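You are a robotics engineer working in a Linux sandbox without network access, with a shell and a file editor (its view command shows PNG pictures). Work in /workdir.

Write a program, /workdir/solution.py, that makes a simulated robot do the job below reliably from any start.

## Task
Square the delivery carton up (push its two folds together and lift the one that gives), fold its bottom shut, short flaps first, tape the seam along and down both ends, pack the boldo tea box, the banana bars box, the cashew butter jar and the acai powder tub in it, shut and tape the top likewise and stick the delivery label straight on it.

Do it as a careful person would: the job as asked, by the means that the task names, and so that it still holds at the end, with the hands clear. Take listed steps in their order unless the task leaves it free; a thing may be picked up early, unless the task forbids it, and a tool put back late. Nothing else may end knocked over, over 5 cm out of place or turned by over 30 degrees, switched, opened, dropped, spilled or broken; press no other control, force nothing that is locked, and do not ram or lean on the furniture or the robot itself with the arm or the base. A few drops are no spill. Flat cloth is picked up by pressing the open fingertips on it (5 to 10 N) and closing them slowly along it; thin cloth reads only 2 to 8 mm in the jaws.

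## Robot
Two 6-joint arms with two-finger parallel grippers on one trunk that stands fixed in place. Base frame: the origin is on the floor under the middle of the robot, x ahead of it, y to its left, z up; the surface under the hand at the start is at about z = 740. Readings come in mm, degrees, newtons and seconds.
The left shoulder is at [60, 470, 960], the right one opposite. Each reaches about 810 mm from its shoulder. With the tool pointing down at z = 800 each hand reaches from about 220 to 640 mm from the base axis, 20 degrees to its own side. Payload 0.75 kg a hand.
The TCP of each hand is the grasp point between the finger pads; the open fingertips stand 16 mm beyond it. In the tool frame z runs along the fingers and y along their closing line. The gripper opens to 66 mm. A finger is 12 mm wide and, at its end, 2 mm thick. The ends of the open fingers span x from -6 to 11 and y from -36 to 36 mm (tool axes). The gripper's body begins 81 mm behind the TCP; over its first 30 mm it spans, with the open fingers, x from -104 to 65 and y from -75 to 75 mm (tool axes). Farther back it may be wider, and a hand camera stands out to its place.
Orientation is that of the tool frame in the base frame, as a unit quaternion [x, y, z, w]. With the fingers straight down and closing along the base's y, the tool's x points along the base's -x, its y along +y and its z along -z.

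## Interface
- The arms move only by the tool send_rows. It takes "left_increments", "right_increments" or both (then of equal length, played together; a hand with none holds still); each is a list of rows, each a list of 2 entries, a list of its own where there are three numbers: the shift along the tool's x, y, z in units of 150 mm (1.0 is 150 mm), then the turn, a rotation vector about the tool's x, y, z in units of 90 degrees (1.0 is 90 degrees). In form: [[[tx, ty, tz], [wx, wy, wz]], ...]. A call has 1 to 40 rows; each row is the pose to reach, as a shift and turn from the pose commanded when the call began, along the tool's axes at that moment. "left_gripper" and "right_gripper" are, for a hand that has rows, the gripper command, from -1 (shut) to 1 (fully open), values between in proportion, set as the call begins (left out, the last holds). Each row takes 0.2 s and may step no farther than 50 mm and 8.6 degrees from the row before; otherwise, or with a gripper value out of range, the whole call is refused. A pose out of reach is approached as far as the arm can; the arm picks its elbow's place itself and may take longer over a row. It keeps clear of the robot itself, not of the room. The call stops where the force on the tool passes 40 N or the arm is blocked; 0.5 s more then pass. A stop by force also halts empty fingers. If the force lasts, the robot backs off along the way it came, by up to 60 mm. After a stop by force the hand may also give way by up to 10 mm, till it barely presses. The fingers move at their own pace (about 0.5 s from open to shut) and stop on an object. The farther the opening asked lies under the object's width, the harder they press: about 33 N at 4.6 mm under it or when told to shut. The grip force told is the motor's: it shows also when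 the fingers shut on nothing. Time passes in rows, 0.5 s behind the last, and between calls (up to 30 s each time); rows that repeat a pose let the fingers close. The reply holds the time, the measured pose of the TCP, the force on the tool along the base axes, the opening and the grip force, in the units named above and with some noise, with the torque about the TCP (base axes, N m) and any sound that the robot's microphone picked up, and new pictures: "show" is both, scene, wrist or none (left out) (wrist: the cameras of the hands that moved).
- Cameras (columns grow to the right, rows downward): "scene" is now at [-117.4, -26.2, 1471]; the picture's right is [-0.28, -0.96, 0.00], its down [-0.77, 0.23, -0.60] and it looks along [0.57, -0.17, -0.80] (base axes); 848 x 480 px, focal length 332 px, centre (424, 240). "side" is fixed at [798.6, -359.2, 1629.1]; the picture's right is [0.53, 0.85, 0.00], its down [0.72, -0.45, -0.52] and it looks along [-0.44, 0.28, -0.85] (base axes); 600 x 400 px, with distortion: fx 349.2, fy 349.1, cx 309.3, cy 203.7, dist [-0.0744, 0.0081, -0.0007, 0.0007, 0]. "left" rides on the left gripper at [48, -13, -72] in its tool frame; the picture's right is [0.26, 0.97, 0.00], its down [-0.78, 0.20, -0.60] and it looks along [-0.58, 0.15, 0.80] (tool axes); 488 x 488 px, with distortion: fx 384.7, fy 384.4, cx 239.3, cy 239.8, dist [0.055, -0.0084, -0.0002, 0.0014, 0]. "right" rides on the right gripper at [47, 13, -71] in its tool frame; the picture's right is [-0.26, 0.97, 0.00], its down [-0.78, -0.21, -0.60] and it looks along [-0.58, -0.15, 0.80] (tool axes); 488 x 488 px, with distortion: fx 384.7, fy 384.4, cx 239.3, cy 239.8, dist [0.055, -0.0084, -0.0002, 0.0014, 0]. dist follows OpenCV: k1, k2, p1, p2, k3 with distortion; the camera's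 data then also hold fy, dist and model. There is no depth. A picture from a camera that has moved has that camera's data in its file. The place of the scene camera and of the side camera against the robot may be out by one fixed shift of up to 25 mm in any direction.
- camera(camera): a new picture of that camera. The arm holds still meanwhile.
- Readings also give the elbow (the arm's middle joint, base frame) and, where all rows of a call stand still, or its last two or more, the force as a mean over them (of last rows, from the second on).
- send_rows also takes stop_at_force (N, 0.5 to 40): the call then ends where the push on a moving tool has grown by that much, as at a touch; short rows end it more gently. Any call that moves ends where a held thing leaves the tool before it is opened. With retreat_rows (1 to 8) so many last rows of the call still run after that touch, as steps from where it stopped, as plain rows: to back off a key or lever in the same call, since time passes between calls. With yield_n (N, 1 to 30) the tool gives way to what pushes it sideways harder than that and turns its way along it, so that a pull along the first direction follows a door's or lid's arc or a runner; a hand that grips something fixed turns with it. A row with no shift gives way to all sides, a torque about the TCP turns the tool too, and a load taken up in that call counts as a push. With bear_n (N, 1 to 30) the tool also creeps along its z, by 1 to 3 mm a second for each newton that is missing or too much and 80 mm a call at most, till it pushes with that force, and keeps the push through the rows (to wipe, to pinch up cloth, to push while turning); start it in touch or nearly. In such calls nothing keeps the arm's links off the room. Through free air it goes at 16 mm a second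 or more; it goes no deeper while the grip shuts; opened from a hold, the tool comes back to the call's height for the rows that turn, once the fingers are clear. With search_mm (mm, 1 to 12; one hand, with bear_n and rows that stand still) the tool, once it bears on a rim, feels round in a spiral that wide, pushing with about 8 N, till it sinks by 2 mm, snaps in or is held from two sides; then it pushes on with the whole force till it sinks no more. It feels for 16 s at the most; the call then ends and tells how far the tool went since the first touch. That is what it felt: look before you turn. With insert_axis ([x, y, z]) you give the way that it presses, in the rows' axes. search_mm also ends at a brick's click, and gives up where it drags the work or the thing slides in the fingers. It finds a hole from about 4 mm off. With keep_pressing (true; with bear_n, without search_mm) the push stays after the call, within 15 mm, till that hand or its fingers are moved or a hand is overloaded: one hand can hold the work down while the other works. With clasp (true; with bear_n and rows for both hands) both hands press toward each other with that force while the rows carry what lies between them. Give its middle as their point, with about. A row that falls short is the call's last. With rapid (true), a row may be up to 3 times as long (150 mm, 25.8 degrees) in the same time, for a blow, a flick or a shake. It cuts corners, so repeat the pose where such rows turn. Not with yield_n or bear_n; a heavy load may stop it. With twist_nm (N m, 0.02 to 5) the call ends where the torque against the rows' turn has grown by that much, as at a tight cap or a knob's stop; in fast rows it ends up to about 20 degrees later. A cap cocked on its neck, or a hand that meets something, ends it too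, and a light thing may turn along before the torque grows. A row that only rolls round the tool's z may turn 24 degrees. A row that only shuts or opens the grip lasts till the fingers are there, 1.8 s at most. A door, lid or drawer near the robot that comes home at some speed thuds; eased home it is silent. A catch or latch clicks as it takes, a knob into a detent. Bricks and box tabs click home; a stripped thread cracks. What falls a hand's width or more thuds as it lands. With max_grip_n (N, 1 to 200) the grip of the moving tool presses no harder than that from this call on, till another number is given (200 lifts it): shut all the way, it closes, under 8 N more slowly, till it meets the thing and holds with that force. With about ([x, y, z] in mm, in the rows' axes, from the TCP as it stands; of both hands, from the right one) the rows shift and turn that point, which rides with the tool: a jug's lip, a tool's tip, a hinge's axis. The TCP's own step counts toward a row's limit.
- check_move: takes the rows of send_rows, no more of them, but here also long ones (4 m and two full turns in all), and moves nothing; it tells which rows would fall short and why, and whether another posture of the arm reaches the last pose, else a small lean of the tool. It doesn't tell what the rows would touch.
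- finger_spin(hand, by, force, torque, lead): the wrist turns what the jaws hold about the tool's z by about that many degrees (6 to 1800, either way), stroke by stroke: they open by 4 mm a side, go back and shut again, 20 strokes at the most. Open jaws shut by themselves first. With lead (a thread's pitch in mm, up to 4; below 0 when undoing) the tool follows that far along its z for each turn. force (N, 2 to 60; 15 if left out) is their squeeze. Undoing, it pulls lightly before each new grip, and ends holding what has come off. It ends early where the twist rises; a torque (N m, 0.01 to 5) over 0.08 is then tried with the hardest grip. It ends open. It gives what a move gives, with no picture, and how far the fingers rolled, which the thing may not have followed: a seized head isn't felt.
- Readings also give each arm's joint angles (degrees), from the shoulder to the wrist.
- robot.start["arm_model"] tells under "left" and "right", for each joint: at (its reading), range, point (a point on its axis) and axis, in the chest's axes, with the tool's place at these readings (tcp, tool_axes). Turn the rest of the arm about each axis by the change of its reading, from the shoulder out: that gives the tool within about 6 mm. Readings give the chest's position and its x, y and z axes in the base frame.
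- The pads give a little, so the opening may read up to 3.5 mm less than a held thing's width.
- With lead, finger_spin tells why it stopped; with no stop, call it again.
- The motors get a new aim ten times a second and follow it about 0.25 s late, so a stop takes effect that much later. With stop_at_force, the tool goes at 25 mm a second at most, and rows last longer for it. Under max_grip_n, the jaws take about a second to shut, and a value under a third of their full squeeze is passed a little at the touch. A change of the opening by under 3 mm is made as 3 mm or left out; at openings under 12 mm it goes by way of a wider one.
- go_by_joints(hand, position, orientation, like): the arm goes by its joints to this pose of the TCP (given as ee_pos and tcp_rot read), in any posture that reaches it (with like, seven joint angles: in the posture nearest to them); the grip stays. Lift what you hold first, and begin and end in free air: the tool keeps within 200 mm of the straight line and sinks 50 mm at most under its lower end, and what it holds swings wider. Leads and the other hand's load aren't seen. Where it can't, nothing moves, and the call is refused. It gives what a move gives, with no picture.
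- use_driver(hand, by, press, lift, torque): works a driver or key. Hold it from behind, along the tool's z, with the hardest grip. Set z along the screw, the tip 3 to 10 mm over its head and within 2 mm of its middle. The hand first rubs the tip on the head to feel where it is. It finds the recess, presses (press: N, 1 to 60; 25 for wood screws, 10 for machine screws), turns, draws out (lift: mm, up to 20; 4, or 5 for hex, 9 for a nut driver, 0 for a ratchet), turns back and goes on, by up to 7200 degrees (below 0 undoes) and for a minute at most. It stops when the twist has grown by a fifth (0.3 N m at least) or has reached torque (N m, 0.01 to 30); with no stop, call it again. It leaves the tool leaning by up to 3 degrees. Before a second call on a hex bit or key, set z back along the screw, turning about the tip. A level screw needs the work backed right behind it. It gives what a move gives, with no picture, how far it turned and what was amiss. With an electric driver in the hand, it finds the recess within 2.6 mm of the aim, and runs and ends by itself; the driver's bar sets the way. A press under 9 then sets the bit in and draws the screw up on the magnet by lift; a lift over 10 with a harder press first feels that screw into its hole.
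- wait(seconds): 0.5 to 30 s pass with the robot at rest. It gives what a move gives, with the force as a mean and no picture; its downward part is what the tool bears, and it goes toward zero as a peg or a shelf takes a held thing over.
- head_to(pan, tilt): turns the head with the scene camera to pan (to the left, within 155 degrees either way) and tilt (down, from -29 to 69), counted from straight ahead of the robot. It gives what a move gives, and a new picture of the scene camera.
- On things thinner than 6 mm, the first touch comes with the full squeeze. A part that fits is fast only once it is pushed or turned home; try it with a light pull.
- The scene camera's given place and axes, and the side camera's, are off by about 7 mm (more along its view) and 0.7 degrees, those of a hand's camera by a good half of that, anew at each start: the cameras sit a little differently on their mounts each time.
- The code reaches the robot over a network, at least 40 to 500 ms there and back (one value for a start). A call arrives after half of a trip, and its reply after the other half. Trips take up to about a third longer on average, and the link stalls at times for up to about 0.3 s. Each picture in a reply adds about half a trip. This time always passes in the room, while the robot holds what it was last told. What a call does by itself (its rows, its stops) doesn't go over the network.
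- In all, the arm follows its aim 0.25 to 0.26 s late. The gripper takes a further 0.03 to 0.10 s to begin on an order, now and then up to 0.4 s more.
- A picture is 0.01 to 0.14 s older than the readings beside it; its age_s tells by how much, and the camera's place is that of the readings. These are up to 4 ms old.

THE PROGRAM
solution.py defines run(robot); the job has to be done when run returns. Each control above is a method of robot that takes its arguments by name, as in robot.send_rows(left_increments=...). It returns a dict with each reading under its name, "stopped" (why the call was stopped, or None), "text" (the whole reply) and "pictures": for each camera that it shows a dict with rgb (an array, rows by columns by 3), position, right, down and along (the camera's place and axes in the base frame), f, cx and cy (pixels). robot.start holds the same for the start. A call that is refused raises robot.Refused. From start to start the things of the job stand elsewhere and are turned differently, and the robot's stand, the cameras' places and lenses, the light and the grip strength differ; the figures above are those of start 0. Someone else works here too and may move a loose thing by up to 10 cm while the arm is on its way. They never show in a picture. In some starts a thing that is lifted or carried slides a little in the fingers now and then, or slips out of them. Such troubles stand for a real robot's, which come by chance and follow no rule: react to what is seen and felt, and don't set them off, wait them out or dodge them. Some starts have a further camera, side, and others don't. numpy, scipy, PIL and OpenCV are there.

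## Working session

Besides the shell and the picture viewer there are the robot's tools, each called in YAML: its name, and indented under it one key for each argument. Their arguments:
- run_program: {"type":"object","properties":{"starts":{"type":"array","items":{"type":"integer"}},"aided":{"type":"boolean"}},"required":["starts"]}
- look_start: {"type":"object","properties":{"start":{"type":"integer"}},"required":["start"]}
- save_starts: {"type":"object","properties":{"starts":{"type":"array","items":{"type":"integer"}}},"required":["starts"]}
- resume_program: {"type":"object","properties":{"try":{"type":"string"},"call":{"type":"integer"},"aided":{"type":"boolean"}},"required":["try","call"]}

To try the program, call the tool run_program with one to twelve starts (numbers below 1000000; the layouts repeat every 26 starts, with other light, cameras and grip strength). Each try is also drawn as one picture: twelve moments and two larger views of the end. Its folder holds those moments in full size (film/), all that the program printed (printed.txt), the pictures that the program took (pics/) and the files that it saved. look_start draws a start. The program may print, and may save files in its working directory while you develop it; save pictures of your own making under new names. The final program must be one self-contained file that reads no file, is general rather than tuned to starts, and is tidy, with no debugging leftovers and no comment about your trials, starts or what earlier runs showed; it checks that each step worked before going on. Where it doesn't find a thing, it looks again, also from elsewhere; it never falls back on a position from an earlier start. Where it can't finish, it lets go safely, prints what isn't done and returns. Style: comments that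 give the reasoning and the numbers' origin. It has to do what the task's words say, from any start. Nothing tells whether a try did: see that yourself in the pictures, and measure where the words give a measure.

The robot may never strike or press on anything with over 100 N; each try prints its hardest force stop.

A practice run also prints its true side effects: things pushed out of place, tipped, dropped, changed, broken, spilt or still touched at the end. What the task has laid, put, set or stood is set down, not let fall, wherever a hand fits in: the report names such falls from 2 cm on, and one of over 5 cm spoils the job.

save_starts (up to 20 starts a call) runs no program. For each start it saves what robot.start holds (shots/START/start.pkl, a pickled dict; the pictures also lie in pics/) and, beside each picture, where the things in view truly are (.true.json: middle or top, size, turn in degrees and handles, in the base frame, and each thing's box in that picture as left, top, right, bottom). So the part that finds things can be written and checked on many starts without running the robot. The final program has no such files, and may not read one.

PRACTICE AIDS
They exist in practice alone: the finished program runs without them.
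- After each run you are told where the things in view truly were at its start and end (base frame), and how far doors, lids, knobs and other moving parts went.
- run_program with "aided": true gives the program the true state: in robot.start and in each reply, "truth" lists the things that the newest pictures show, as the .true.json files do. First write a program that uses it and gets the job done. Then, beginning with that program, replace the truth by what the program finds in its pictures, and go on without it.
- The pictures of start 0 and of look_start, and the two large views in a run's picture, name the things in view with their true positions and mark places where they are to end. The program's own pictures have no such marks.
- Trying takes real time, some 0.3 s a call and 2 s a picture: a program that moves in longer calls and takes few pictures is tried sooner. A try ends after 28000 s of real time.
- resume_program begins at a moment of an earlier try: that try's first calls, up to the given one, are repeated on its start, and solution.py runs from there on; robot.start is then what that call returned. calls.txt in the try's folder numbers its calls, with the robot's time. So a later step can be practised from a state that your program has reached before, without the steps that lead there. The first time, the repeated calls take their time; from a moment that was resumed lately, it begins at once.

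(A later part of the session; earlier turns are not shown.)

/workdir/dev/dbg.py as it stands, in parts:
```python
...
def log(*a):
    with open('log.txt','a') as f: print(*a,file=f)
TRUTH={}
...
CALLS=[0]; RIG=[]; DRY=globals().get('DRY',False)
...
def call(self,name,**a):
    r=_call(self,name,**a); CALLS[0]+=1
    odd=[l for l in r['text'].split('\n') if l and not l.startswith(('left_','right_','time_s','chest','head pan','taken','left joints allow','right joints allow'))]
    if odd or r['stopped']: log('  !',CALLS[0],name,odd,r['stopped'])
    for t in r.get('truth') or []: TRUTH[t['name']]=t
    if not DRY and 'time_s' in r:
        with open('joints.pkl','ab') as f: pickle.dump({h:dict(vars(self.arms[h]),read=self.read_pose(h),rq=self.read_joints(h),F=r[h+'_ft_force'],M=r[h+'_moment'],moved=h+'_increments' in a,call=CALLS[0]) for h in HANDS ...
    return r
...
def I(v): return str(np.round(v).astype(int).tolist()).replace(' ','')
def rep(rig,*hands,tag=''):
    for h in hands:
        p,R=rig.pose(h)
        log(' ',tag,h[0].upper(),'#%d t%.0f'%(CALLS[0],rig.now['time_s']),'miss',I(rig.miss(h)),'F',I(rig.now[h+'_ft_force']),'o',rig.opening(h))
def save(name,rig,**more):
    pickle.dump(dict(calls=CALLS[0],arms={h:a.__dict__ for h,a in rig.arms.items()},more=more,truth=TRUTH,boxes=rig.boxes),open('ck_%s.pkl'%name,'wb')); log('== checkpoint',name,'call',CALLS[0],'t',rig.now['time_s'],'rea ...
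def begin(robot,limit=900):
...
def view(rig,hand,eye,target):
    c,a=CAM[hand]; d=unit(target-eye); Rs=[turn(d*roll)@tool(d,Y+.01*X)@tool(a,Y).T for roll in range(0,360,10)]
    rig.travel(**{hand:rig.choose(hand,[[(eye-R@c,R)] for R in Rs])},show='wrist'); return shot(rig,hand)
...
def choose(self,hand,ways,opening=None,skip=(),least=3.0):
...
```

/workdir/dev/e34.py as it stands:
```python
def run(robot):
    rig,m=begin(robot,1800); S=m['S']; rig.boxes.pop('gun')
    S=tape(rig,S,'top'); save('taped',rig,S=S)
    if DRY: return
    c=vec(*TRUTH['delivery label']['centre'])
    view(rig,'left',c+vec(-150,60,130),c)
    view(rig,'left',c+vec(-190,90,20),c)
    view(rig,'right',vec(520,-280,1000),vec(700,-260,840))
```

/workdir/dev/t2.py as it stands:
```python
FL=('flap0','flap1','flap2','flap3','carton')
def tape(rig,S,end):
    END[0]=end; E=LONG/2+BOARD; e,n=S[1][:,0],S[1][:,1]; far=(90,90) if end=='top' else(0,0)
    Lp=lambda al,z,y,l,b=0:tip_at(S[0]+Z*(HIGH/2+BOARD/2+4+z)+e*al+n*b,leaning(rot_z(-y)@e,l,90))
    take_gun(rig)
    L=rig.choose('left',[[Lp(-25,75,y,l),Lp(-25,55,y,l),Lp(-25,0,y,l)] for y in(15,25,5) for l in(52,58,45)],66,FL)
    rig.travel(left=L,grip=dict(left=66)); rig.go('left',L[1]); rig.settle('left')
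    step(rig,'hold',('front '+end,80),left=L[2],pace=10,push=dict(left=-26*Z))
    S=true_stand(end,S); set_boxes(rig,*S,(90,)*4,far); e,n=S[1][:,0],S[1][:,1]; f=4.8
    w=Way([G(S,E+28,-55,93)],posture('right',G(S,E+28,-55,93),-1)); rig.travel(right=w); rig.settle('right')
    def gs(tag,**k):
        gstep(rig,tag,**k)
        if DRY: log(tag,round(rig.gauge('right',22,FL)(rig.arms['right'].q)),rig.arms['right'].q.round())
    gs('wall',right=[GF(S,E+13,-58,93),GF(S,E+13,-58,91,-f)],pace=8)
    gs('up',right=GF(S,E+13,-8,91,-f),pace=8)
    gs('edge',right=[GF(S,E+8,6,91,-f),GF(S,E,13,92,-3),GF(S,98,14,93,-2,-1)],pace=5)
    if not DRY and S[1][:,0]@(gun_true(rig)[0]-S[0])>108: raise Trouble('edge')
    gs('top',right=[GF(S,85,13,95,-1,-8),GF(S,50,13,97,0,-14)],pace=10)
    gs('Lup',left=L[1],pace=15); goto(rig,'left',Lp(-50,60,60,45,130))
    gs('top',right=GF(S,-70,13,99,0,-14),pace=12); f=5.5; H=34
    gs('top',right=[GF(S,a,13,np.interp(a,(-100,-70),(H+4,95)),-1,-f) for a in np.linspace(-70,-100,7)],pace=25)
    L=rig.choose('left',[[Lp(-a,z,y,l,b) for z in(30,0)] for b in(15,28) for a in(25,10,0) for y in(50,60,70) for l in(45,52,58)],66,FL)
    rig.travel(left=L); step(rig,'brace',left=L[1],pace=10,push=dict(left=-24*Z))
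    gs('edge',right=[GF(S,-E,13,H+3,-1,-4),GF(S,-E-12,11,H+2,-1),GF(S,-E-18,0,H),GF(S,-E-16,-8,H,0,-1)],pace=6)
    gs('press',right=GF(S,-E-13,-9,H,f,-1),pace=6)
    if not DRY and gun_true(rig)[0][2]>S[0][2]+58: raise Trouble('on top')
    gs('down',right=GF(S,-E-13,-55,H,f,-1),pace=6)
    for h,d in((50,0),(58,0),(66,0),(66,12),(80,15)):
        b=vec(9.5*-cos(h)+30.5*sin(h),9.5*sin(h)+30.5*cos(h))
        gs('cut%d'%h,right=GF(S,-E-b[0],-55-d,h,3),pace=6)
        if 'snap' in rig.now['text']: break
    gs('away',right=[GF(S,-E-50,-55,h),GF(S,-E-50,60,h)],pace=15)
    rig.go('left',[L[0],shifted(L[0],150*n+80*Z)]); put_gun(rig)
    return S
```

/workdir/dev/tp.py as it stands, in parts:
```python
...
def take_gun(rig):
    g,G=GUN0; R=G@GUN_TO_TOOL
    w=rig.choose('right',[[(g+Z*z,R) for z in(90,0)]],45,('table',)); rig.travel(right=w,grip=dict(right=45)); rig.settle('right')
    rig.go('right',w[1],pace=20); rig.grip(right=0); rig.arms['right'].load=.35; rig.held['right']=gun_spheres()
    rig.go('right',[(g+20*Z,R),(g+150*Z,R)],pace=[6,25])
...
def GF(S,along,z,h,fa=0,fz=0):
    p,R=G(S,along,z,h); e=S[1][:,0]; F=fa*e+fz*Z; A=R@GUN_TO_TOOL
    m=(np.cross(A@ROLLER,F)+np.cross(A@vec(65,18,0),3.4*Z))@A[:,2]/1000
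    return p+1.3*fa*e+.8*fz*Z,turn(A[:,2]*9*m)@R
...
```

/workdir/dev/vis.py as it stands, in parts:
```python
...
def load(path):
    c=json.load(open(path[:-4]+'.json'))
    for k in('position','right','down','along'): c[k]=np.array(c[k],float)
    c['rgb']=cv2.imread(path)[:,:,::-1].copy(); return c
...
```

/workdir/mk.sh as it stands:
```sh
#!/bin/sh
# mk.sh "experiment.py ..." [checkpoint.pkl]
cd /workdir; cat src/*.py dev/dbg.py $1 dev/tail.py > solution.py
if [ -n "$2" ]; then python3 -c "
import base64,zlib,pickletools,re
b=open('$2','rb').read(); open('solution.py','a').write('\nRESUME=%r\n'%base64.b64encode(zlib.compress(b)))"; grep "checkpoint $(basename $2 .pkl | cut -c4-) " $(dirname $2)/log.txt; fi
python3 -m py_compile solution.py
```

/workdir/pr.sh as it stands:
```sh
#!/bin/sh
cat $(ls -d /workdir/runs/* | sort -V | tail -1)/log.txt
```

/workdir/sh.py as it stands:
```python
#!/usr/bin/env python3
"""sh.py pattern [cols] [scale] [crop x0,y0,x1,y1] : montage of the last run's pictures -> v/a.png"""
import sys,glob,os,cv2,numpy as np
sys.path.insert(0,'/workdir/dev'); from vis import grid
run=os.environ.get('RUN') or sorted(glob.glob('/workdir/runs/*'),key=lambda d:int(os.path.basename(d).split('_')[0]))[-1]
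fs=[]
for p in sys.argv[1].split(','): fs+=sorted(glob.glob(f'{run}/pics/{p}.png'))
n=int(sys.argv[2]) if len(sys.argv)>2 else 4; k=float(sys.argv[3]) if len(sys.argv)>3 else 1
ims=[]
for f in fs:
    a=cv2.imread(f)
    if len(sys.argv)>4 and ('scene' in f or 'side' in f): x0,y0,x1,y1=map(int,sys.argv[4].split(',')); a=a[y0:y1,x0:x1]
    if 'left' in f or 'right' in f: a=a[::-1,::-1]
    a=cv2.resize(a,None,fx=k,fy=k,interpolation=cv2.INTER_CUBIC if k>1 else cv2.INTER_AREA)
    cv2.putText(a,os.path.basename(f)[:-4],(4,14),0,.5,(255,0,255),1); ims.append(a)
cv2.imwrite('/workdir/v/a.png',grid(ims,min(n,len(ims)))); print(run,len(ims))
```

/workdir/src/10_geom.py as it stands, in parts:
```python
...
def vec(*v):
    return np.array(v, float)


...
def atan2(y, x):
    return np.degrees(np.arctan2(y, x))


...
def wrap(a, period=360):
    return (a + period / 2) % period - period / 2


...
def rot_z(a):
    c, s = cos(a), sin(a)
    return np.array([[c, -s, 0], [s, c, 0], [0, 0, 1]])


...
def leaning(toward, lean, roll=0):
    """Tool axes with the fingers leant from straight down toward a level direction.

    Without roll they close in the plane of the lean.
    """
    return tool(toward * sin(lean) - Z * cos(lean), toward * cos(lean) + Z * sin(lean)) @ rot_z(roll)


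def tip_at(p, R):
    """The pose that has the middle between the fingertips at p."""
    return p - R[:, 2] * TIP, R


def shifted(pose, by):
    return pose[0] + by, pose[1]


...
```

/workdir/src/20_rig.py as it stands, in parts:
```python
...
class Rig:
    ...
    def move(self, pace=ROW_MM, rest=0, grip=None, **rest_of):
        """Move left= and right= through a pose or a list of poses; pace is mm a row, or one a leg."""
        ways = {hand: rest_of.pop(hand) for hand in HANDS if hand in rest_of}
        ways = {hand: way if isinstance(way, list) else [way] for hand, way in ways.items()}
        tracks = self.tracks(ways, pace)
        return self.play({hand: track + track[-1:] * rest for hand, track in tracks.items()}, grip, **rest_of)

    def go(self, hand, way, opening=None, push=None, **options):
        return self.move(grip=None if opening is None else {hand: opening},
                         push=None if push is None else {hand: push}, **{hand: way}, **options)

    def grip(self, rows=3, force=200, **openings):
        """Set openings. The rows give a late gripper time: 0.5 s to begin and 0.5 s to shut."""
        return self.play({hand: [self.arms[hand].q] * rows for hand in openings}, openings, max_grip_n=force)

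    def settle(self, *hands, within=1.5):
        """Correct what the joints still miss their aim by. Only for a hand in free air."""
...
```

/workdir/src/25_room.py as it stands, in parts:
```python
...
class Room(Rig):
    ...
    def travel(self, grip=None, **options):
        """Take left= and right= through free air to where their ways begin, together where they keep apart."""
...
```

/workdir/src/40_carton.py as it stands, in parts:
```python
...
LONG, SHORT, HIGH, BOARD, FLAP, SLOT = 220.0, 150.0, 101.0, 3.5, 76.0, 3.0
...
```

View /workdir/v/a.png

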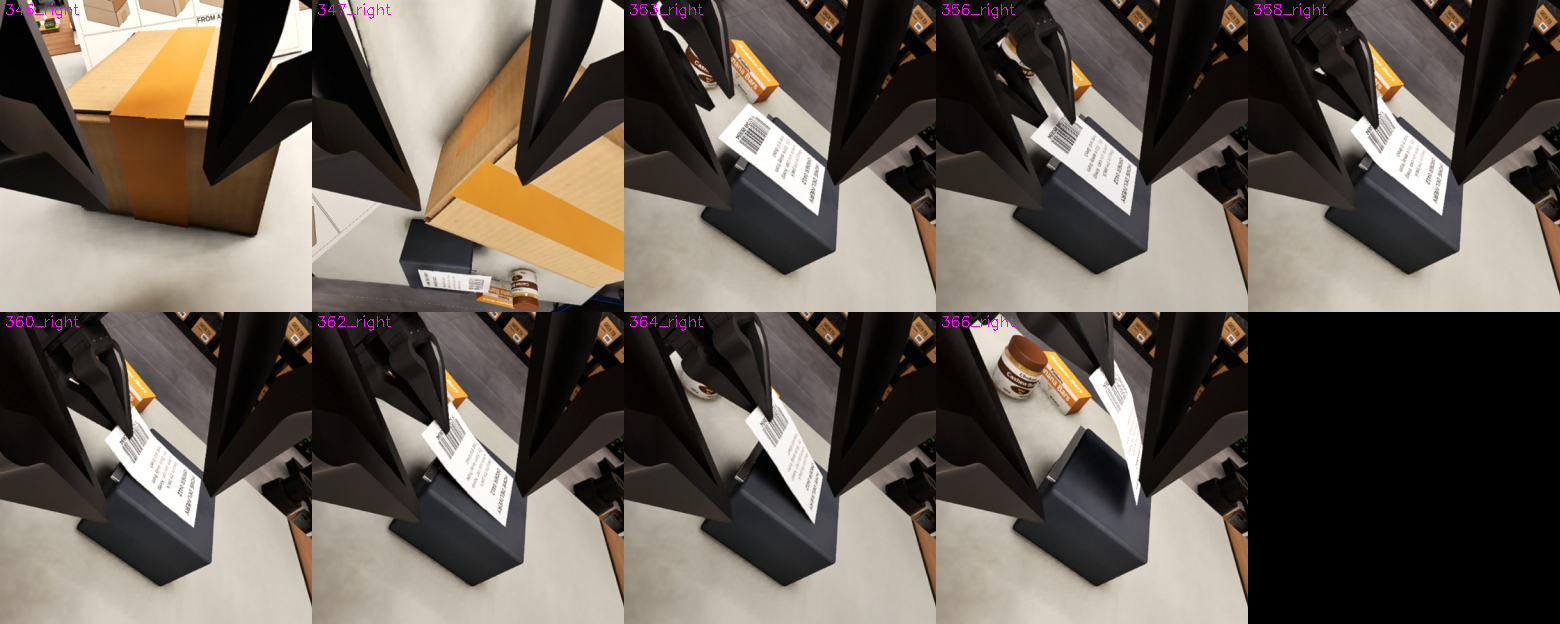

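```bash
cd /workdir && rm v/a.png; python3 -c "
import cv2,numpy as np
a=cv2.imread('runs/071_start0/pics/346_right.png')[::-1,::-1][20:380,80:440]; b=cv2.imread('runs/071_start0/pics/347_right.png')[::-1,::-1][20:380,128:488]
cv2.imwrite('v/a.png',cv2.resize(np.hstack([a,b]),None,fx=1.7,fy=1.7,interpolation=cv2.INTER_CUBIC))
"
```

```text
(no output)
```

View /workdir/v/a.png

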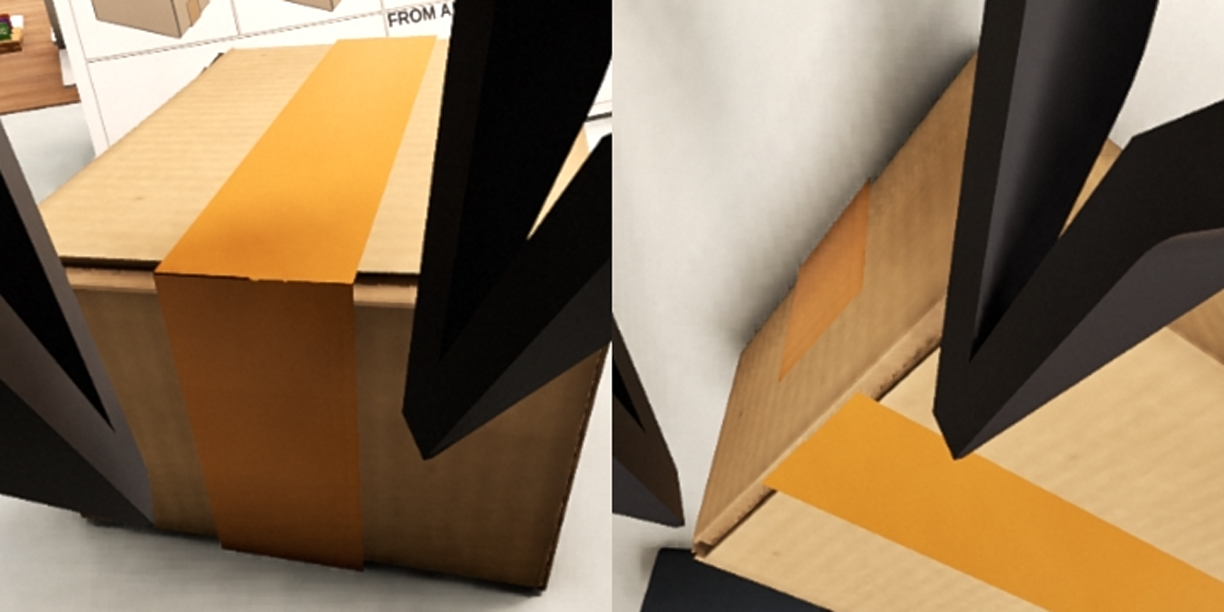

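```bash
cd /workdir && rm v/a.png; cat dev/vis.py; grep -B1 -A1 -h "rip" runs/05[1-4]_start0/log.txt | grep -v "^--" | cut -c1-110 | head -40; grep -h -E "rip|snap|^(top|edge|press|down|cut)" runs/057_start0/log.txt | cut -c1-110; python3 - <<'E'
import sys,json,cv2,numpy as np
sys.path.insert(0,'dev'); exec(open('src/10_geom.py').read())
from vis import *
O=vec(434,-157,845); A=rot_z(-27.5)
def wall(f,al):
    c=json.load(open(f+'.json')); im=cv2.imread(f+'.png')
    y,z=np.meshgrid(np.arange(-110,110,.5),np.arange(20,-130,-.5)); P=O+np.stack([y*0+al,y,z],-1)@A.T
    d=P-vec(*c['position']); u=d@vec(*c['right'])/(d@vec(*c['along'])); v=d@vec(*c['down'])/(d@vec(*c['along']))
    k=c.get('dist',[0,0]); r=u*u+v*v; s=1+k[0]*r+k[1]*r*r
    return cv2.remap(im,np.float32(c['f']*u*s+c['cx']),np.float32(c['f']*v*s+c['cy']),cv2.INTER_CUBIC)
cv2.imwrite('v/a.png',np.hstack([wall('runs/070_start0/pics/323_scene',-113.5),wall('runs/071_start0/pics/347_right',113.5),wall('runs/071_start0/pics/346_right',-113.5)]))
E
```

```text
import cv2,json,numpy as np
def load(path):
    c=json.load(open(path[:-4]+'.json'))
    for k in('position','right','down','along'): c[k]=np.array(c[k],float)
    c['rgb']=cv2.imread(path)[:,:,::-1].copy(); return c
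def proj(c,P):
    d=np.asarray(P,float)-c['position']; z=d@c['along']; x=d@c['right']/z; y=d@c['down']/z
    if 'dist' in c:
        k1,k2,p1,p2,k3=c['dist']; r2=x*x+y*y; s=1+k1*r2+k2*r2*r2+k3*r2**3
        x,y=x*s+2*p1*x*y+p2*(r2+2*x*x),y*s+p1*(r2+2*y*y)+2*p2*x*y
    return np.stack([c['cx']+c['f']*x,c['cy']+c.get('fy',c['f'])*y],-1)
def top(c,z=740,x=(100,900),y=(-900,700),s=2.5):
    X,Y=np.meshgrid(np.arange(x[1],x[0],-s),np.arange(y[1],y[0],-s),indexing='ij')
    uv=proj(c,np.stack([X,Y,X*0+z],-1)).astype(np.float32)
    return cv2.remap(c['rgb'][:,:,::-1].copy(),uv[...,0],uv[...,1],cv2.INTER_CUBIC)
def grid(ims,n):
    h=max(i.shape[0] for i in ims); w=max(i.shape[1] for i in ims)
    ims=[np.pad(i,((0,h-i.shape[0]),(0,w-i.shape[1]),(0,0))) for i in ims]
    while len(ims)%n: ims.append(ims[0]*0)
    return np.vstack([np.hstack(ims[i:i+n]) for i in range(0,len(ims),n)])
h95 f8 #74 aim [124,0,-55] hand [123,7,-51] true [127,8,-49] tw 1 dr 1 F [20,9,-8] Mz -0.40 o 21.7 | C [452,-1
  ! 75 send_rows ['heard: rip'] None
h95 f14 #75 aim [124,0,-53] hand [122,7,-49] true [126,9,-47] tw 1 dr 1 F [18,7,-9] Mz -0.61 o 21.7 | C [452,-
  ! 76 send_rows ['heard: rip'] None
z-40 #76 aim [124,0,-40] hand [118,14,-37] true [127,15,-36] tw 2 dr 1 F [7,1,-11] Mz -0.80 o 21.9 | C [452,-1
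z-25 #77 aim [124,0,-25] hand [118,15,-23] true [126,14,-21] tw 2 dr 0 F [8,1,-11] Mz -0.79 o 21.9 | C [452,-1
  ! 78 send_rows ['heard: rip'] None
z-10 #78 aim [124,0,-10] hand [118,14,-7] true [126,15,-6] tw 2 dr 0 F [8,1,-11] Mz -0.81 o 21.9 | C [452,-130
  ! 79 send_rows ['heard: rip'] None
edge #80 aim [120,0,11] hand [93,18,14] true [97,18,15] tw 1 dr 1 F [18,11,-6] Mz 0.12 o 21.7 | C [452,-130,91
on #81 aim [101,0,12] hand [84,8,11] true [87,8,13] tw 0 dr 1 F [18,9,-5] Mz 0.01 o 21.7 | C [452,-130,919] [0
  ! 82 send_rows ['heard: rip'] None
top #82 aim [81,0,11] hand [79,0,11] true [81,1,13] tw 0 dr 1 F [16,7,0] Mz 0.23 o 21.7 | C [452,-130,919] [0,
  ! 83 send_rows ['heard: rip'] None
top #83 aim [56,0,11] hand [54,-1,11] true [55,-2,13] tw -0 dr 0 F [14,7,0] Mz 0.28 o 21.7 | C [452,-130,919] 
  ! 84 send_rows ['heard: rip'] None
top #84 aim [31,0,11] hand [27,-2,11] true [29,-2,13] tw 0 dr 0 F [12,6,-1] Mz 0.22 o 21.7 | C [452,-130,919] 
  ! 84 send_rows ['heard: rip, rip'] None
top #84 aim [-115,0,-7] hand [-105,1,8] true [-102,0,12] tw 1 dr -0 F [2,2,7] Mz -0.83 o 21.7 | C [453,-130,91
edge #87 aim [-128,0,-7] hand [-131,-2,-15] true [-129,-3,-13] tw 0 dr -0 F [-1,1,3] Mz 0.34 o 21.7 | C [453,-
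press #88 aim [-110,0,6] hand [-127,1,-10] true [-127,-3,-12] tw -1 dr -1 F [-4,-2,-3] Mz 0.79 o 21.7 | C [453
  ! 89 send_rows ['heard: rip'] None
down #89 aim [-110,0,-10] hand [-127,3,-23] true [-127,1,-24] tw -1 dr -1 F [-5,2,2] Mz 0.69 o 21.7 | C [453,-
  ! 90 send_rows ['heard: rip'] None
down #90 aim [-110,0,-40] hand [-127,3,-54] true [-126,0,-54] tw -0 dr -1 F [-3,2,3] Mz 0.68 o 21.7 | C [453,-
cut42 #91 aim [-108,0,-42] hand [-125,-1,-54] true [-127,-3,-56] tw -1 dr -1 F [-4,0,-14] Mz 0.72 o 21.7 | C [
cut50 #92 aim [-110,0,-44] hand [-124,-1,-55] true [-126,-2,-56] tw -1 dr -0 F [-2,1,-15] Mz 0.65 o 21.7 | C [
  ! 93 send_rows ['heard: snap'] None
cut58 #93 aim [-112,1,-46] hand [-128,0,-55] true [-130,-2,-56] tw -1 dr -0 F [-4,0,-11] Mz 0.60 o 21.7 | C [4
```

View /workdir/v/a.png

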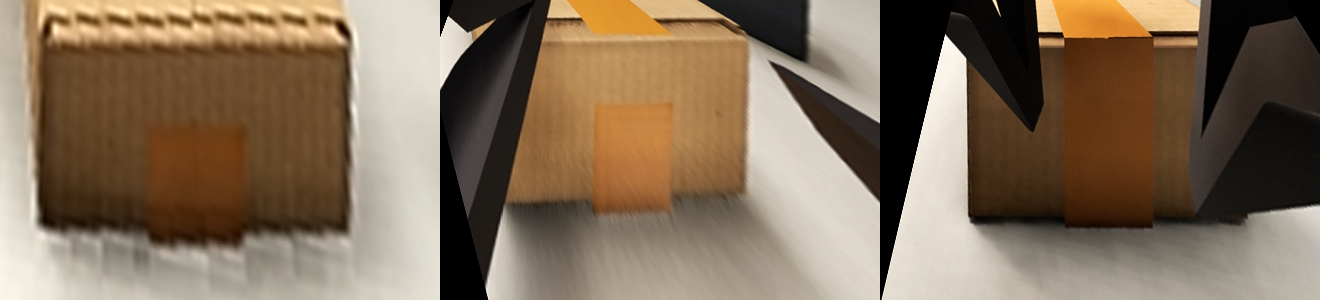

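```bash
cd /workdir
python3 - <<'E'
import sys; sys.path.insert(0,'dev'); from ed import *
f='dev/t2.py'
sub(f,"    take_gun(rig)\n","","push=dict(left=-26*Z))\n","push=dict(left=-32*Z)); take_gun(rig)\n","f=4.8","f=7","H=34","H=25",
"    gs('up',right=GF(S,E+13,-8,91,-f),pace=8)\n","    for z in(-42,-25,-8): gs('up',right=GF(S,E+13,z,91,-f),pace=6)\n","GF(S,E+8,6,91,-f),GF(S,E,13,92,-3)","GF(S,E+10,5,91,-f*.8),GF(S,E+2,12,92,-3)",
"f=5.5;","f=7;",
"gs('down',right=GF(S,-E-13,-55,H,f,-1),pace=6)","for z in(-25,-42): gs('down',right=GF(S,-E-13,z,H,f,-1),pace=6)",
"((50,0),(58,0)","((36,-4),(46,0),(58,0)","-E-b[0],-55-d,h,3)","-E-max(13,b[0]),-52-d,h,4)")
open('dev/lb.py','w').write('''
def lab(tag,S):
    t=TRUTH['delivery label']; log(tag,CALLS[0],I(S[1].T@(vec(*t['centre'])-S[0])),'yaw',round(wrap(t['yaw']+90-atan2(*S[1][1::-1,0]))),'tilt',t['tilt'],t['foot_top_z'],'C',TRUTH['delivery carton']['centre'])
def label(rig,S):
    M,A=S; e,n=A[:,0],A[:,1]; O=M+Z*(HIGH/2+BOARD)+n*35
    def st(tag,**k): rig.move(**k); rig.call('camera',camera='right'); lab(tag,S); rep(rig,'left')
    t=TRUTH['delivery label']; c=vec(*t['centre']); u=rot_z(t['yaw']+90)@X; g=c-u*(57-14); R=leaning(u,72)
    at=lambda al,z,l,r:tip_at(O+e*al+Z*z,leaning(e,l,r))
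    w=rig.choose('left',[[tip_at(g+d,R@rot_z(r)) for d in(-35*u,0,100*Z)]+[at(-29,75,72,r),at(-29,52,72,r)]+[at(57-(100**2-z*z)**.5,z,l,r) for z,l in((40,72),(28,70),(15,67),(3,64))]+[at(-75,12,64,r)] for r in(0,180)],24,('delivery label','label feeder')+FL)
    view(rig,'right',O-n*190+Z*130+e*30,O)
    rig.travel(left=w,grip=dict(left=24)); rig.settle('left'); rig.go('left',w[1],pace=12); rig.grip(left=0); rig.go('left',w[2],pace=10); st('over',left=w[3]); rig.settle('left'); save('over',rig,S=S)
    st('touch',left=w[4:6],pace=6); st('down',left=w[6:9],pace=6); rig.grip(left=8); st('back',left=w[9],pace=6)
    W=rig.choose('left',[[tip_at(O+e*al+Z*z,leaning(rot_z(-y)@e,l,90)) for al,z in((0,40),(0,3),(50,3),(-52,3),(-52,40))] for l in(45,52,38) for y in(0,15,25)],50,FL)
    rig.travel(left=W,grip=dict(left=50)); rig.settle('left'); st('press',left=W[1],pace=10,push=dict(left=-10*Z)); st('wipe',left=W[2:4],pace=10,push=dict(left=-10*Z)); st('off',left=[W[4],shifted(W[4],100*n+50*Z)])
''')
open('dev/e34.py','w').write('''def run(robot):
    rig,m=begin(robot,1800); S=m['S']; rig.boxes.pop('gun')
    S=tape(rig,S,'top'); save('taped',rig,S=S); M,A=S
    view(rig,'right',M+A@vec(170,-110,150),M+A@vec(113,0,30))
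    label(rig,S)
''')
E
./mk.sh "dev/fl.py dev/tp.py dev/t2.py dev/lb.py dev/e34.py" runs/067_start0/ck_shut.pkl && ./dry.py | tail -42 | cut -c1-80
```

```text
== checkpoint shut call 233 t 507.7 real 177
up 4 [  9.  30. 103. -64. -64.  54.]
up 4 [  9.  28. 102. -65. -63.  56.]
up 4 [  9.  26. 102. -66. -62.  59.]
edge 9 [ 10.  22. 104. -66. -60.  53.]
top 30 [ 13.  20. 111. -61. -60.  41.]
Lup 30 [ 13.  20. 111. -61. -60.  41.]
  chose left [0] of 1 gap 72 [ 41.  37.  73.  46.  45. 108.]
top 87 [ 27.   9. 129. -44. -57.  29.]
top 53 [ 76.  13. 141.  15. -65. -59.]
  chose left [8] of 54 gap 25 [48. 56. 51. 62. 47. 97.]
   apart brace 30 [48. 58. 52. 64. 46. 92.]
edge 22 [ 84.  20. 139.  22. -70. -74.]
press 13 [ 81.  20. 140.  20. -70. -79.]
down 3 [ 81.  23. 139.  19. -73. -78.]
down -14 [ 81.  27. 139.  19. -77. -77.]
cut36 11 [ 77.  22. 141.  15. -73. -65.]
cut46 14 [ 72.  17. 142.  10. -69. -55.]
cut58 5 [ 65.  13. 142.   3. -65. -41.]
cut66 -2 [ 60.  11. 142.  -3. -63. -31.]
cut66 -5 [ 60.  14. 142.  -3. -66. -31.]
cut80 -9 [ 51.  14. 141. -13. -65. -12.]
away 40 [ 57. -10. 135. -10. -36.  -3.]
== checkpoint taped call 277 t 93.79999999999998 real 1
  chose right [7] of 36 gap 23 [ 0. 49. 83. 82. 88. 28.]
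  chose left [1] of 2 gap 31 [ 64.  46.  98.  82. -62.  52.]
  chose right [0] of 36 gap 52 [ 12.  24.  98.  51.  82. -40.]
over 287 [-26,270,22] yaw 30 tilt 0 [814.0, 816.0] C [470.0, -89.0, 792.0]
== checkpoint over call 287 t 116.39999999999999 real 1
touch 289 [-26,270,22] yaw 30 tilt 0 [814.0, 816.0] C [470.0, -89.0, 792.0]
down 291 [-26,270,22] yaw 30 tilt 0 [814.0, 816.0] C [470.0, -89.0, 792.0]
back 294 [-26,270,22] yaw 30 tilt 0 [814.0, 816.0] C [470.0, -89.0, 792.0]
  gaps left 0 of 9 []
['x', 'x', 'x', array([  67.,   49.,   63.,  -45.,   40., -112.]), array([  67.,
sol.Trouble: the left hand has no room or reach for its next move
  File "solution.py", line 853, in run
  File "solution.py", line 849, in run
  File "solution.py", line 843, in label
  File "solution.py", line 670, in choose
  File "solution.py", line 468, in choose

END calls 294 real 1
```

```bash
cd /workdir && python3 - <<'E'
import sys; sys.path.insert(0,'dev'); from ed import *
sub('dev/t2.py',"for z in(-25,-42): gs('down',right=GF(S,-E-13,z,H,f,-1),pace=6)","for z,h in((-25,H),(-42,29)): gs('down',right=GF(S,-E-13,z,h,f,-1),pace=6)")
cut('dev/lb.py',"    W=rig.choose('left'",None,'''    rig.go('left',shifted(w[9],vec(0,200,100)))
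    W=rig.choose('right',[[tip_at(O+e*al+Z*z,leaning(e,l,r)) for al,z in((45,40),(45,2),(-50,2),(-50,40))] for l in(30,-30) for r in(90,-90)],46,FL)
    rig.travel(right=W,grip=dict(right=46)); rig.settle('right'); st('press',right=W[1],pace=10,push=dict(right=-14*Z)); st('wipe',right=W[2],pace=10,push=dict(right=-14*Z)); rig.go('right',W[3])
    view(rig,'right',O-n*190+Z*60+e*30,O); lab('end',S)
''')
E
./mk.sh "dev/fl.py dev/tp.py dev/t2.py dev/lb.py dev/e34.py" runs/067_start0/ck_shut.pkl && ./dry.py | tail -7 | cut -c1-80
```

```text
== checkpoint shut call 233 t 507.7 real 177
  chose right [0] of 4 gap 90 [ 48.  34.  75. -32.  66. -92.]
press 298 [-26,270,22] yaw 30 tilt 0 [814.0, 816.0] C [470.0, -89.0, 792.0]
wipe 300 [-26,270,22] yaw 30 tilt 0 [814.0, 816.0] C [470.0, -89.0, 792.0]
  chose right [31] of 36 gap 14 [  21.   13.  118.   52.   38. -102.]
end 302 [-26,270,22] yaw 30 tilt 0 [814.0, 816.0] C [470.0, -89.0, 792.0]
END calls 302 real 1
```

resume_program:
  try: "067_start0"
  call: 233
  aided: true

```text
start 0: the program ran to its end; ended at 650 s after 77 calls; force stops 0; side effects: none; picture: runs/072_start0/film.png
truly, at the start (base frame, mm): boldo tea box middle [259.0, 185.0, 770.0], turned 67.0 degrees; delivery carton inside top [339.0, -188.0, 818.0], turned -92.0 degrees; banana bars box middle [415.0, 50.0, 761.0], turned -15.0 degrees; cashew butter jar middle [389.0, 217.0, 773.0], turned 52.0 degrees; acai powder tub middle [558.0, -55.0, 777.0], turned 93.0 degrees; delivery label middle [535.0, 95.0, 815.0], turned -87.0 degrees; label feeder middle [561.0, 96.0, 777.0], turned -87.0 degrees; delivery carton back wall middle [379.0, -339.0, 751.0], turned to 178.0 degrees (shut 90.0, open 0.0); delivery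 carton back top flap middle [467.0, -342.0, 751.0], turned to 0.0 degrees (shut 90.0, open 0.0); delivery carton back bottom flap middle [290.0, -336.0, 751.0], turned to 0.0 degrees (shut 90.0, open 0.0); delivery carton left bottom flap middle [300.0, -152.0, 748.0], turned to 0.0 degrees (shut 90.0, open 0.0); delivery carton left wall middle [385.0, -154.0, 748.0], turned to 2.0 degrees (shut 90.0, open 0.0); delivery carton front top flap middle [472.0, -193.0, 742.0], turned to 0.0 degrees (shut 90.0, open 0.0); delivery carton front bottom flap middle [295.0, -187.0, 742.0], turned to 0.0 degrees (shut 90.0, open 0.0); delivery carton left top flap middle [470.0, -157.0, 748.0], turned to 0.0 degrees (shut 90.0, open 0.0); leaflet middle [736.0, -259.0, 873.0], turned -87.0 degrees
truly, at the end (base frame, mm): delivery carton middle [369.0, 80.0, 792.0], turned -24.0 degrees; boldo tea box middle [285.0, 58.0, 777.0], turned 60.0 degrees; delivery carton inside top [337.0, 10.0, 748.0], turned -24.0 degrees; banana bars box middle [429.0, 297.0, 761.0], turned -15.0 degrees; cashew butter jar middle [389.0, 217.0, 773.0], turned 52.0 degrees; acai powder tub middle [349.0, 40.0, 781.0], turned 134.0 degrees; delivery label middle [351.0, 45.0, 845.0], turned -114.0 degrees; delivery carton front top flap middle [353.0, 45.0, 843.0], turned to 90.1 degrees (shut 90.0, open 0.0); delivery carton left top flap middle [270.0, 40.0, 839.0], turned to 89.9 degrees (shut 90.0, open 0.0); delivery carton right top flap middle [405.0, -19.0, 839.0], turned to 89.9 degrees (shut 90.0, open 0.0); delivery carton back top flap middle [321.0, -25.0, 843.0], turned to 90.2 degrees (shut 90.0, open 0.0); delivery carton right wall middle [439.0, -35.0, 792.0], turned to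 90.1 degrees (shut 90.0, open 0.0); delivery carton back wall middle [306.0, -60.0, 792.0], turned to 89.9 degrees (shut 90.0, open 0.0); delivery carton left wall middle [235.0, 55.0, 792.0], turned to 90.1 degrees (shut 90.0, open 0.0); label feeder middle [561.0, 96.0, 777.0], turned -87.0 degrees; delivery carton back bottom flap middle [321.0, -25.0, 742.0], turned to 90.0 degrees (shut 90.0, open 0.0)
truly, parts that move: delivery carton back wall turns from 90 (shut) to 0 (open) degrees: 178 at the start, 89.8 to 178 on the way, 89.9 at the end; delivery carton back top flap turns from 90 (shut) to 0 (open) degrees: 0 at the start, 0 to 90.3 on the way, 90.2 at the end; delivery carton back bottom flap turns from 90 (shut) to 0 (open) degrees: 0 at the start, 0 to 90 on the way, 90 at the end; delivery carton left bottom flap turns from 90 (shut) to 0 (open) degrees: 0 at the start, 0 to 0 on the way, 0 at the end; delivery carton left wall turns from 90 (shut) to 0 (open) degrees: 2 at the start, 2 to 90.2 on the way, 90.1 at the end; delivery carton front top flap turns from 90 (shut) to 0 (open) degrees: 0 at the start, 0 to 90.2 on the way, 90.1 at the end; delivery carton front bottom flap turns from 90 (shut) to 0 (open) degrees: 0 at the start, 0 to 0 on the way, 0 at the end; delivery carton left top flap turns from 90 (shut) to 0 (open) degrees: 0 at the start, 0 to 90 on the way, 89.9 at the end
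```

```bash
cd /workdir && ./pr.sh | cut -c1-125; ./sh.py '*right' 4 0.7
```

```text
  hold L #240 t520 miss [-3,2,-4] F [-1,2,22] o 66.0
  TRUE  C[470, -89, 792] y-28 tilt90 W=90 B:l?,r?,f?,b? T:l90,r90,f89,b90 
  ! 251 send_rows ['heard: rip'] None
wall #251 aim [83,0,-48] hand [117,-5,-49] true [126,10,-48] tw 2 dr 6 F [15,8,-12] Mz -1.02 o 22.1 | C [434,-157,845] [0,0,-
  ! 252 send_rows ['heard: rip'] None
up #252 aim [83,0,-32] hand [115,-7,-36] true [126,8,-36] tw 3 dr 6 F [7,1,-13] Mz -0.91 o 22.1 | C [434,-157,845] [0,0,-27] 
up #253 aim [83,0,-15] hand [114,-7,-19] true [126,8,-19] tw 3 dr 6 F [5,1,-13] Mz -0.91 o 22.2 | C [434,-157,845] [0,0,-27] 
  ! 254 send_rows ['heard: rip'] None
up #254 aim [83,0,2] hand [114,-7,-2] true [126,6,-3] tw 3 dr 6 F [6,2,-12] Mz -0.91 o 22.2 | C [434,-157,845] [0,0,-27] Lmis
  ! 255 send_rows ['heard: rip'] None
edge #255 aim [88,0,15] hand [88,0,15] true [93,13,16] tw 1 dr 6 F [12,8,-9] Mz -0.00 o 21.9 | C [434,-157,845] [0,0,-27] Lmi
  ! 256 send_rows ['heard: rip'] None
top #256 aim [73,0,-3] hand [80,3,13] true [81,12,15] tw -0 dr 5 F [9,5,0] Mz 0.12 o 21.8 | C [434,-157,845] [0,0,-27] Lmiss 
Lup #257 aim [73,0,-3] hand [79,3,13] true [81,13,15] tw -0 dr 5 F [9,5,0] Mz 0.08 o 21.8 | C [434,-157,845] [0,0,-27] Lmiss 
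  ! 261 send_rows ['heard: rip, rip'] None
top #261 aim [-45,0,-5] hand [-41,7,13] true [-42,13,15] tw -1 dr 3 F [6,6,3] Mz 0.30 o 21.9 | C [434,-157,845] [0,0,-27] Lmi
  ! 262 send_rows ['heard: rip, rip'] None
top #262 aim [-119,0,-13] hand [-109,4,5] true [-102,10,12] tw 3 dr 3 F [2,-5,6] Mz -0.82 o 22.1 | C [434,-157,845] [0,0,-27]
  brace L #264 t568 miss [-3,0,-4] F [4,-4,17] o 66.0
  TRUE  C[470, -89, 792] y-28 tilt90 W=90 B:l?,r?,f?,b? T:l90,r90,f90,b90 
edge #265 aim [-128,0,-7] hand [-131,-1,-13] true [-128,1,-13] tw 0 dr 2 F [1,-6,2] Mz 0.33 o 21.8 | C [434,-157,845] [0,0,-2
  ! 266 send_rows ['heard: rip'] None
press #266 aim [-105,0,11] hand [-128,2,-6] true [-127,3,-8] tw -1 dr 2 F [-8,6,-7] Mz 0.88 o 21.9 | C [434,-157,845] [0,0,-2
  ! 267 send_rows ['heard: rip'] None
down #267 aim [-105,0,-5] hand [-126,2,-17] true [-127,0,-23] tw -2 dr 1 F [-3,-6,2] Mz 0.66 o 22.1 | C [434,-157,845] [0,0,-
down #268 aim [-102,0,-21] hand [-126,3,-32] true [-127,1,-37] tw -2 dr 0 F [-6,2,2] Mz 0.69 o 22.1 | C [434,-157,845] [0,0,-
  ! 269 send_rows ['heard: rip'] None
cut36 #269 aim [-106,0,-32] hand [-124,1,-41] true [-127,-4,-46] tw -2 dr 0 F [-6,6,-16] Mz 0.66 o 22.1 | C [434,-157,845] [0
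cut46 #270 aim [-104,0,-37] hand [-122,-1,-46] true [-127,-5,-50] tw -2 dr 0 F [-6,7,-15] Mz 0.64 o 22.1 | C [434,-157,845] [
  ! 271 send_rows ['heard: snap'] None
cut58 #271 aim [-106,0,-41] hand [-124,1,-48] true [-129,-3,-51] tw -2 dr 0 F [-5,6,-13] Mz 0.60 o 22.1 | C [434,-157,845] [0
away #272 aim [-158,0,62] hand [-162,-4,55] true [-168,-7,52] tw -2 dr 1 F [0,3,-12] Mz 0.18 o 22.1 | C [434,-157,845] [0,0,-
== checkpoint taped call 281 t 600.9 real 201
over 293 [4,36,108] yaw 0 tilt 33 [872.0, 929.0] C [470.0, -89.0, 792.0]
   L #293 t624 miss [-4,0,0] F [-5,10,3] o 0.0
== checkpoint over call 295 t 625.7 real 234
touch 297 [3,39,76] yaw 0 tilt 28 [845.0, 894.0] C [470.0, -89.0, 792.0]
   L #297 t628 miss [0,1,0] F [0,0,4] o 0.0
down 299 [1,36,62] yaw 0 tilt 2 [845.0, 863.0] C [470.0, -89.0, 792.0]
   L #299 t630 miss [1,-1,3] F [-5,11,5] o 0.0
back 302 [-32,43,62] yaw 4 tilt 13 [845.0, 864.0] C [442.0, -68.0, 792.0]
   L #302 t634 miss [3,0,0] F [5,-14,-7] o 8.1
press 306 [-137,138,52] yaw 10 tilt 0 [845.0, 845.0] C [389.0, 66.0, 792.0]
   L #306 t642 miss [1,2,-1] F [5,-9,-5] o 8.1
wipe 308 [-167,141,52] yaw 3 tilt 0 [845.0, 845.0] C [369.0, 80.0, 792.0]
   L #308 t644 miss [1,2,-1] F [4,-8,-4] o 8.1
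end 310 [-167,141,52] yaw 3 tilt 0 [845.0, 845.0] C [369.0, 80.0, 792.0]
END calls 310 real 279
/workdir/runs/072_start0 9
```

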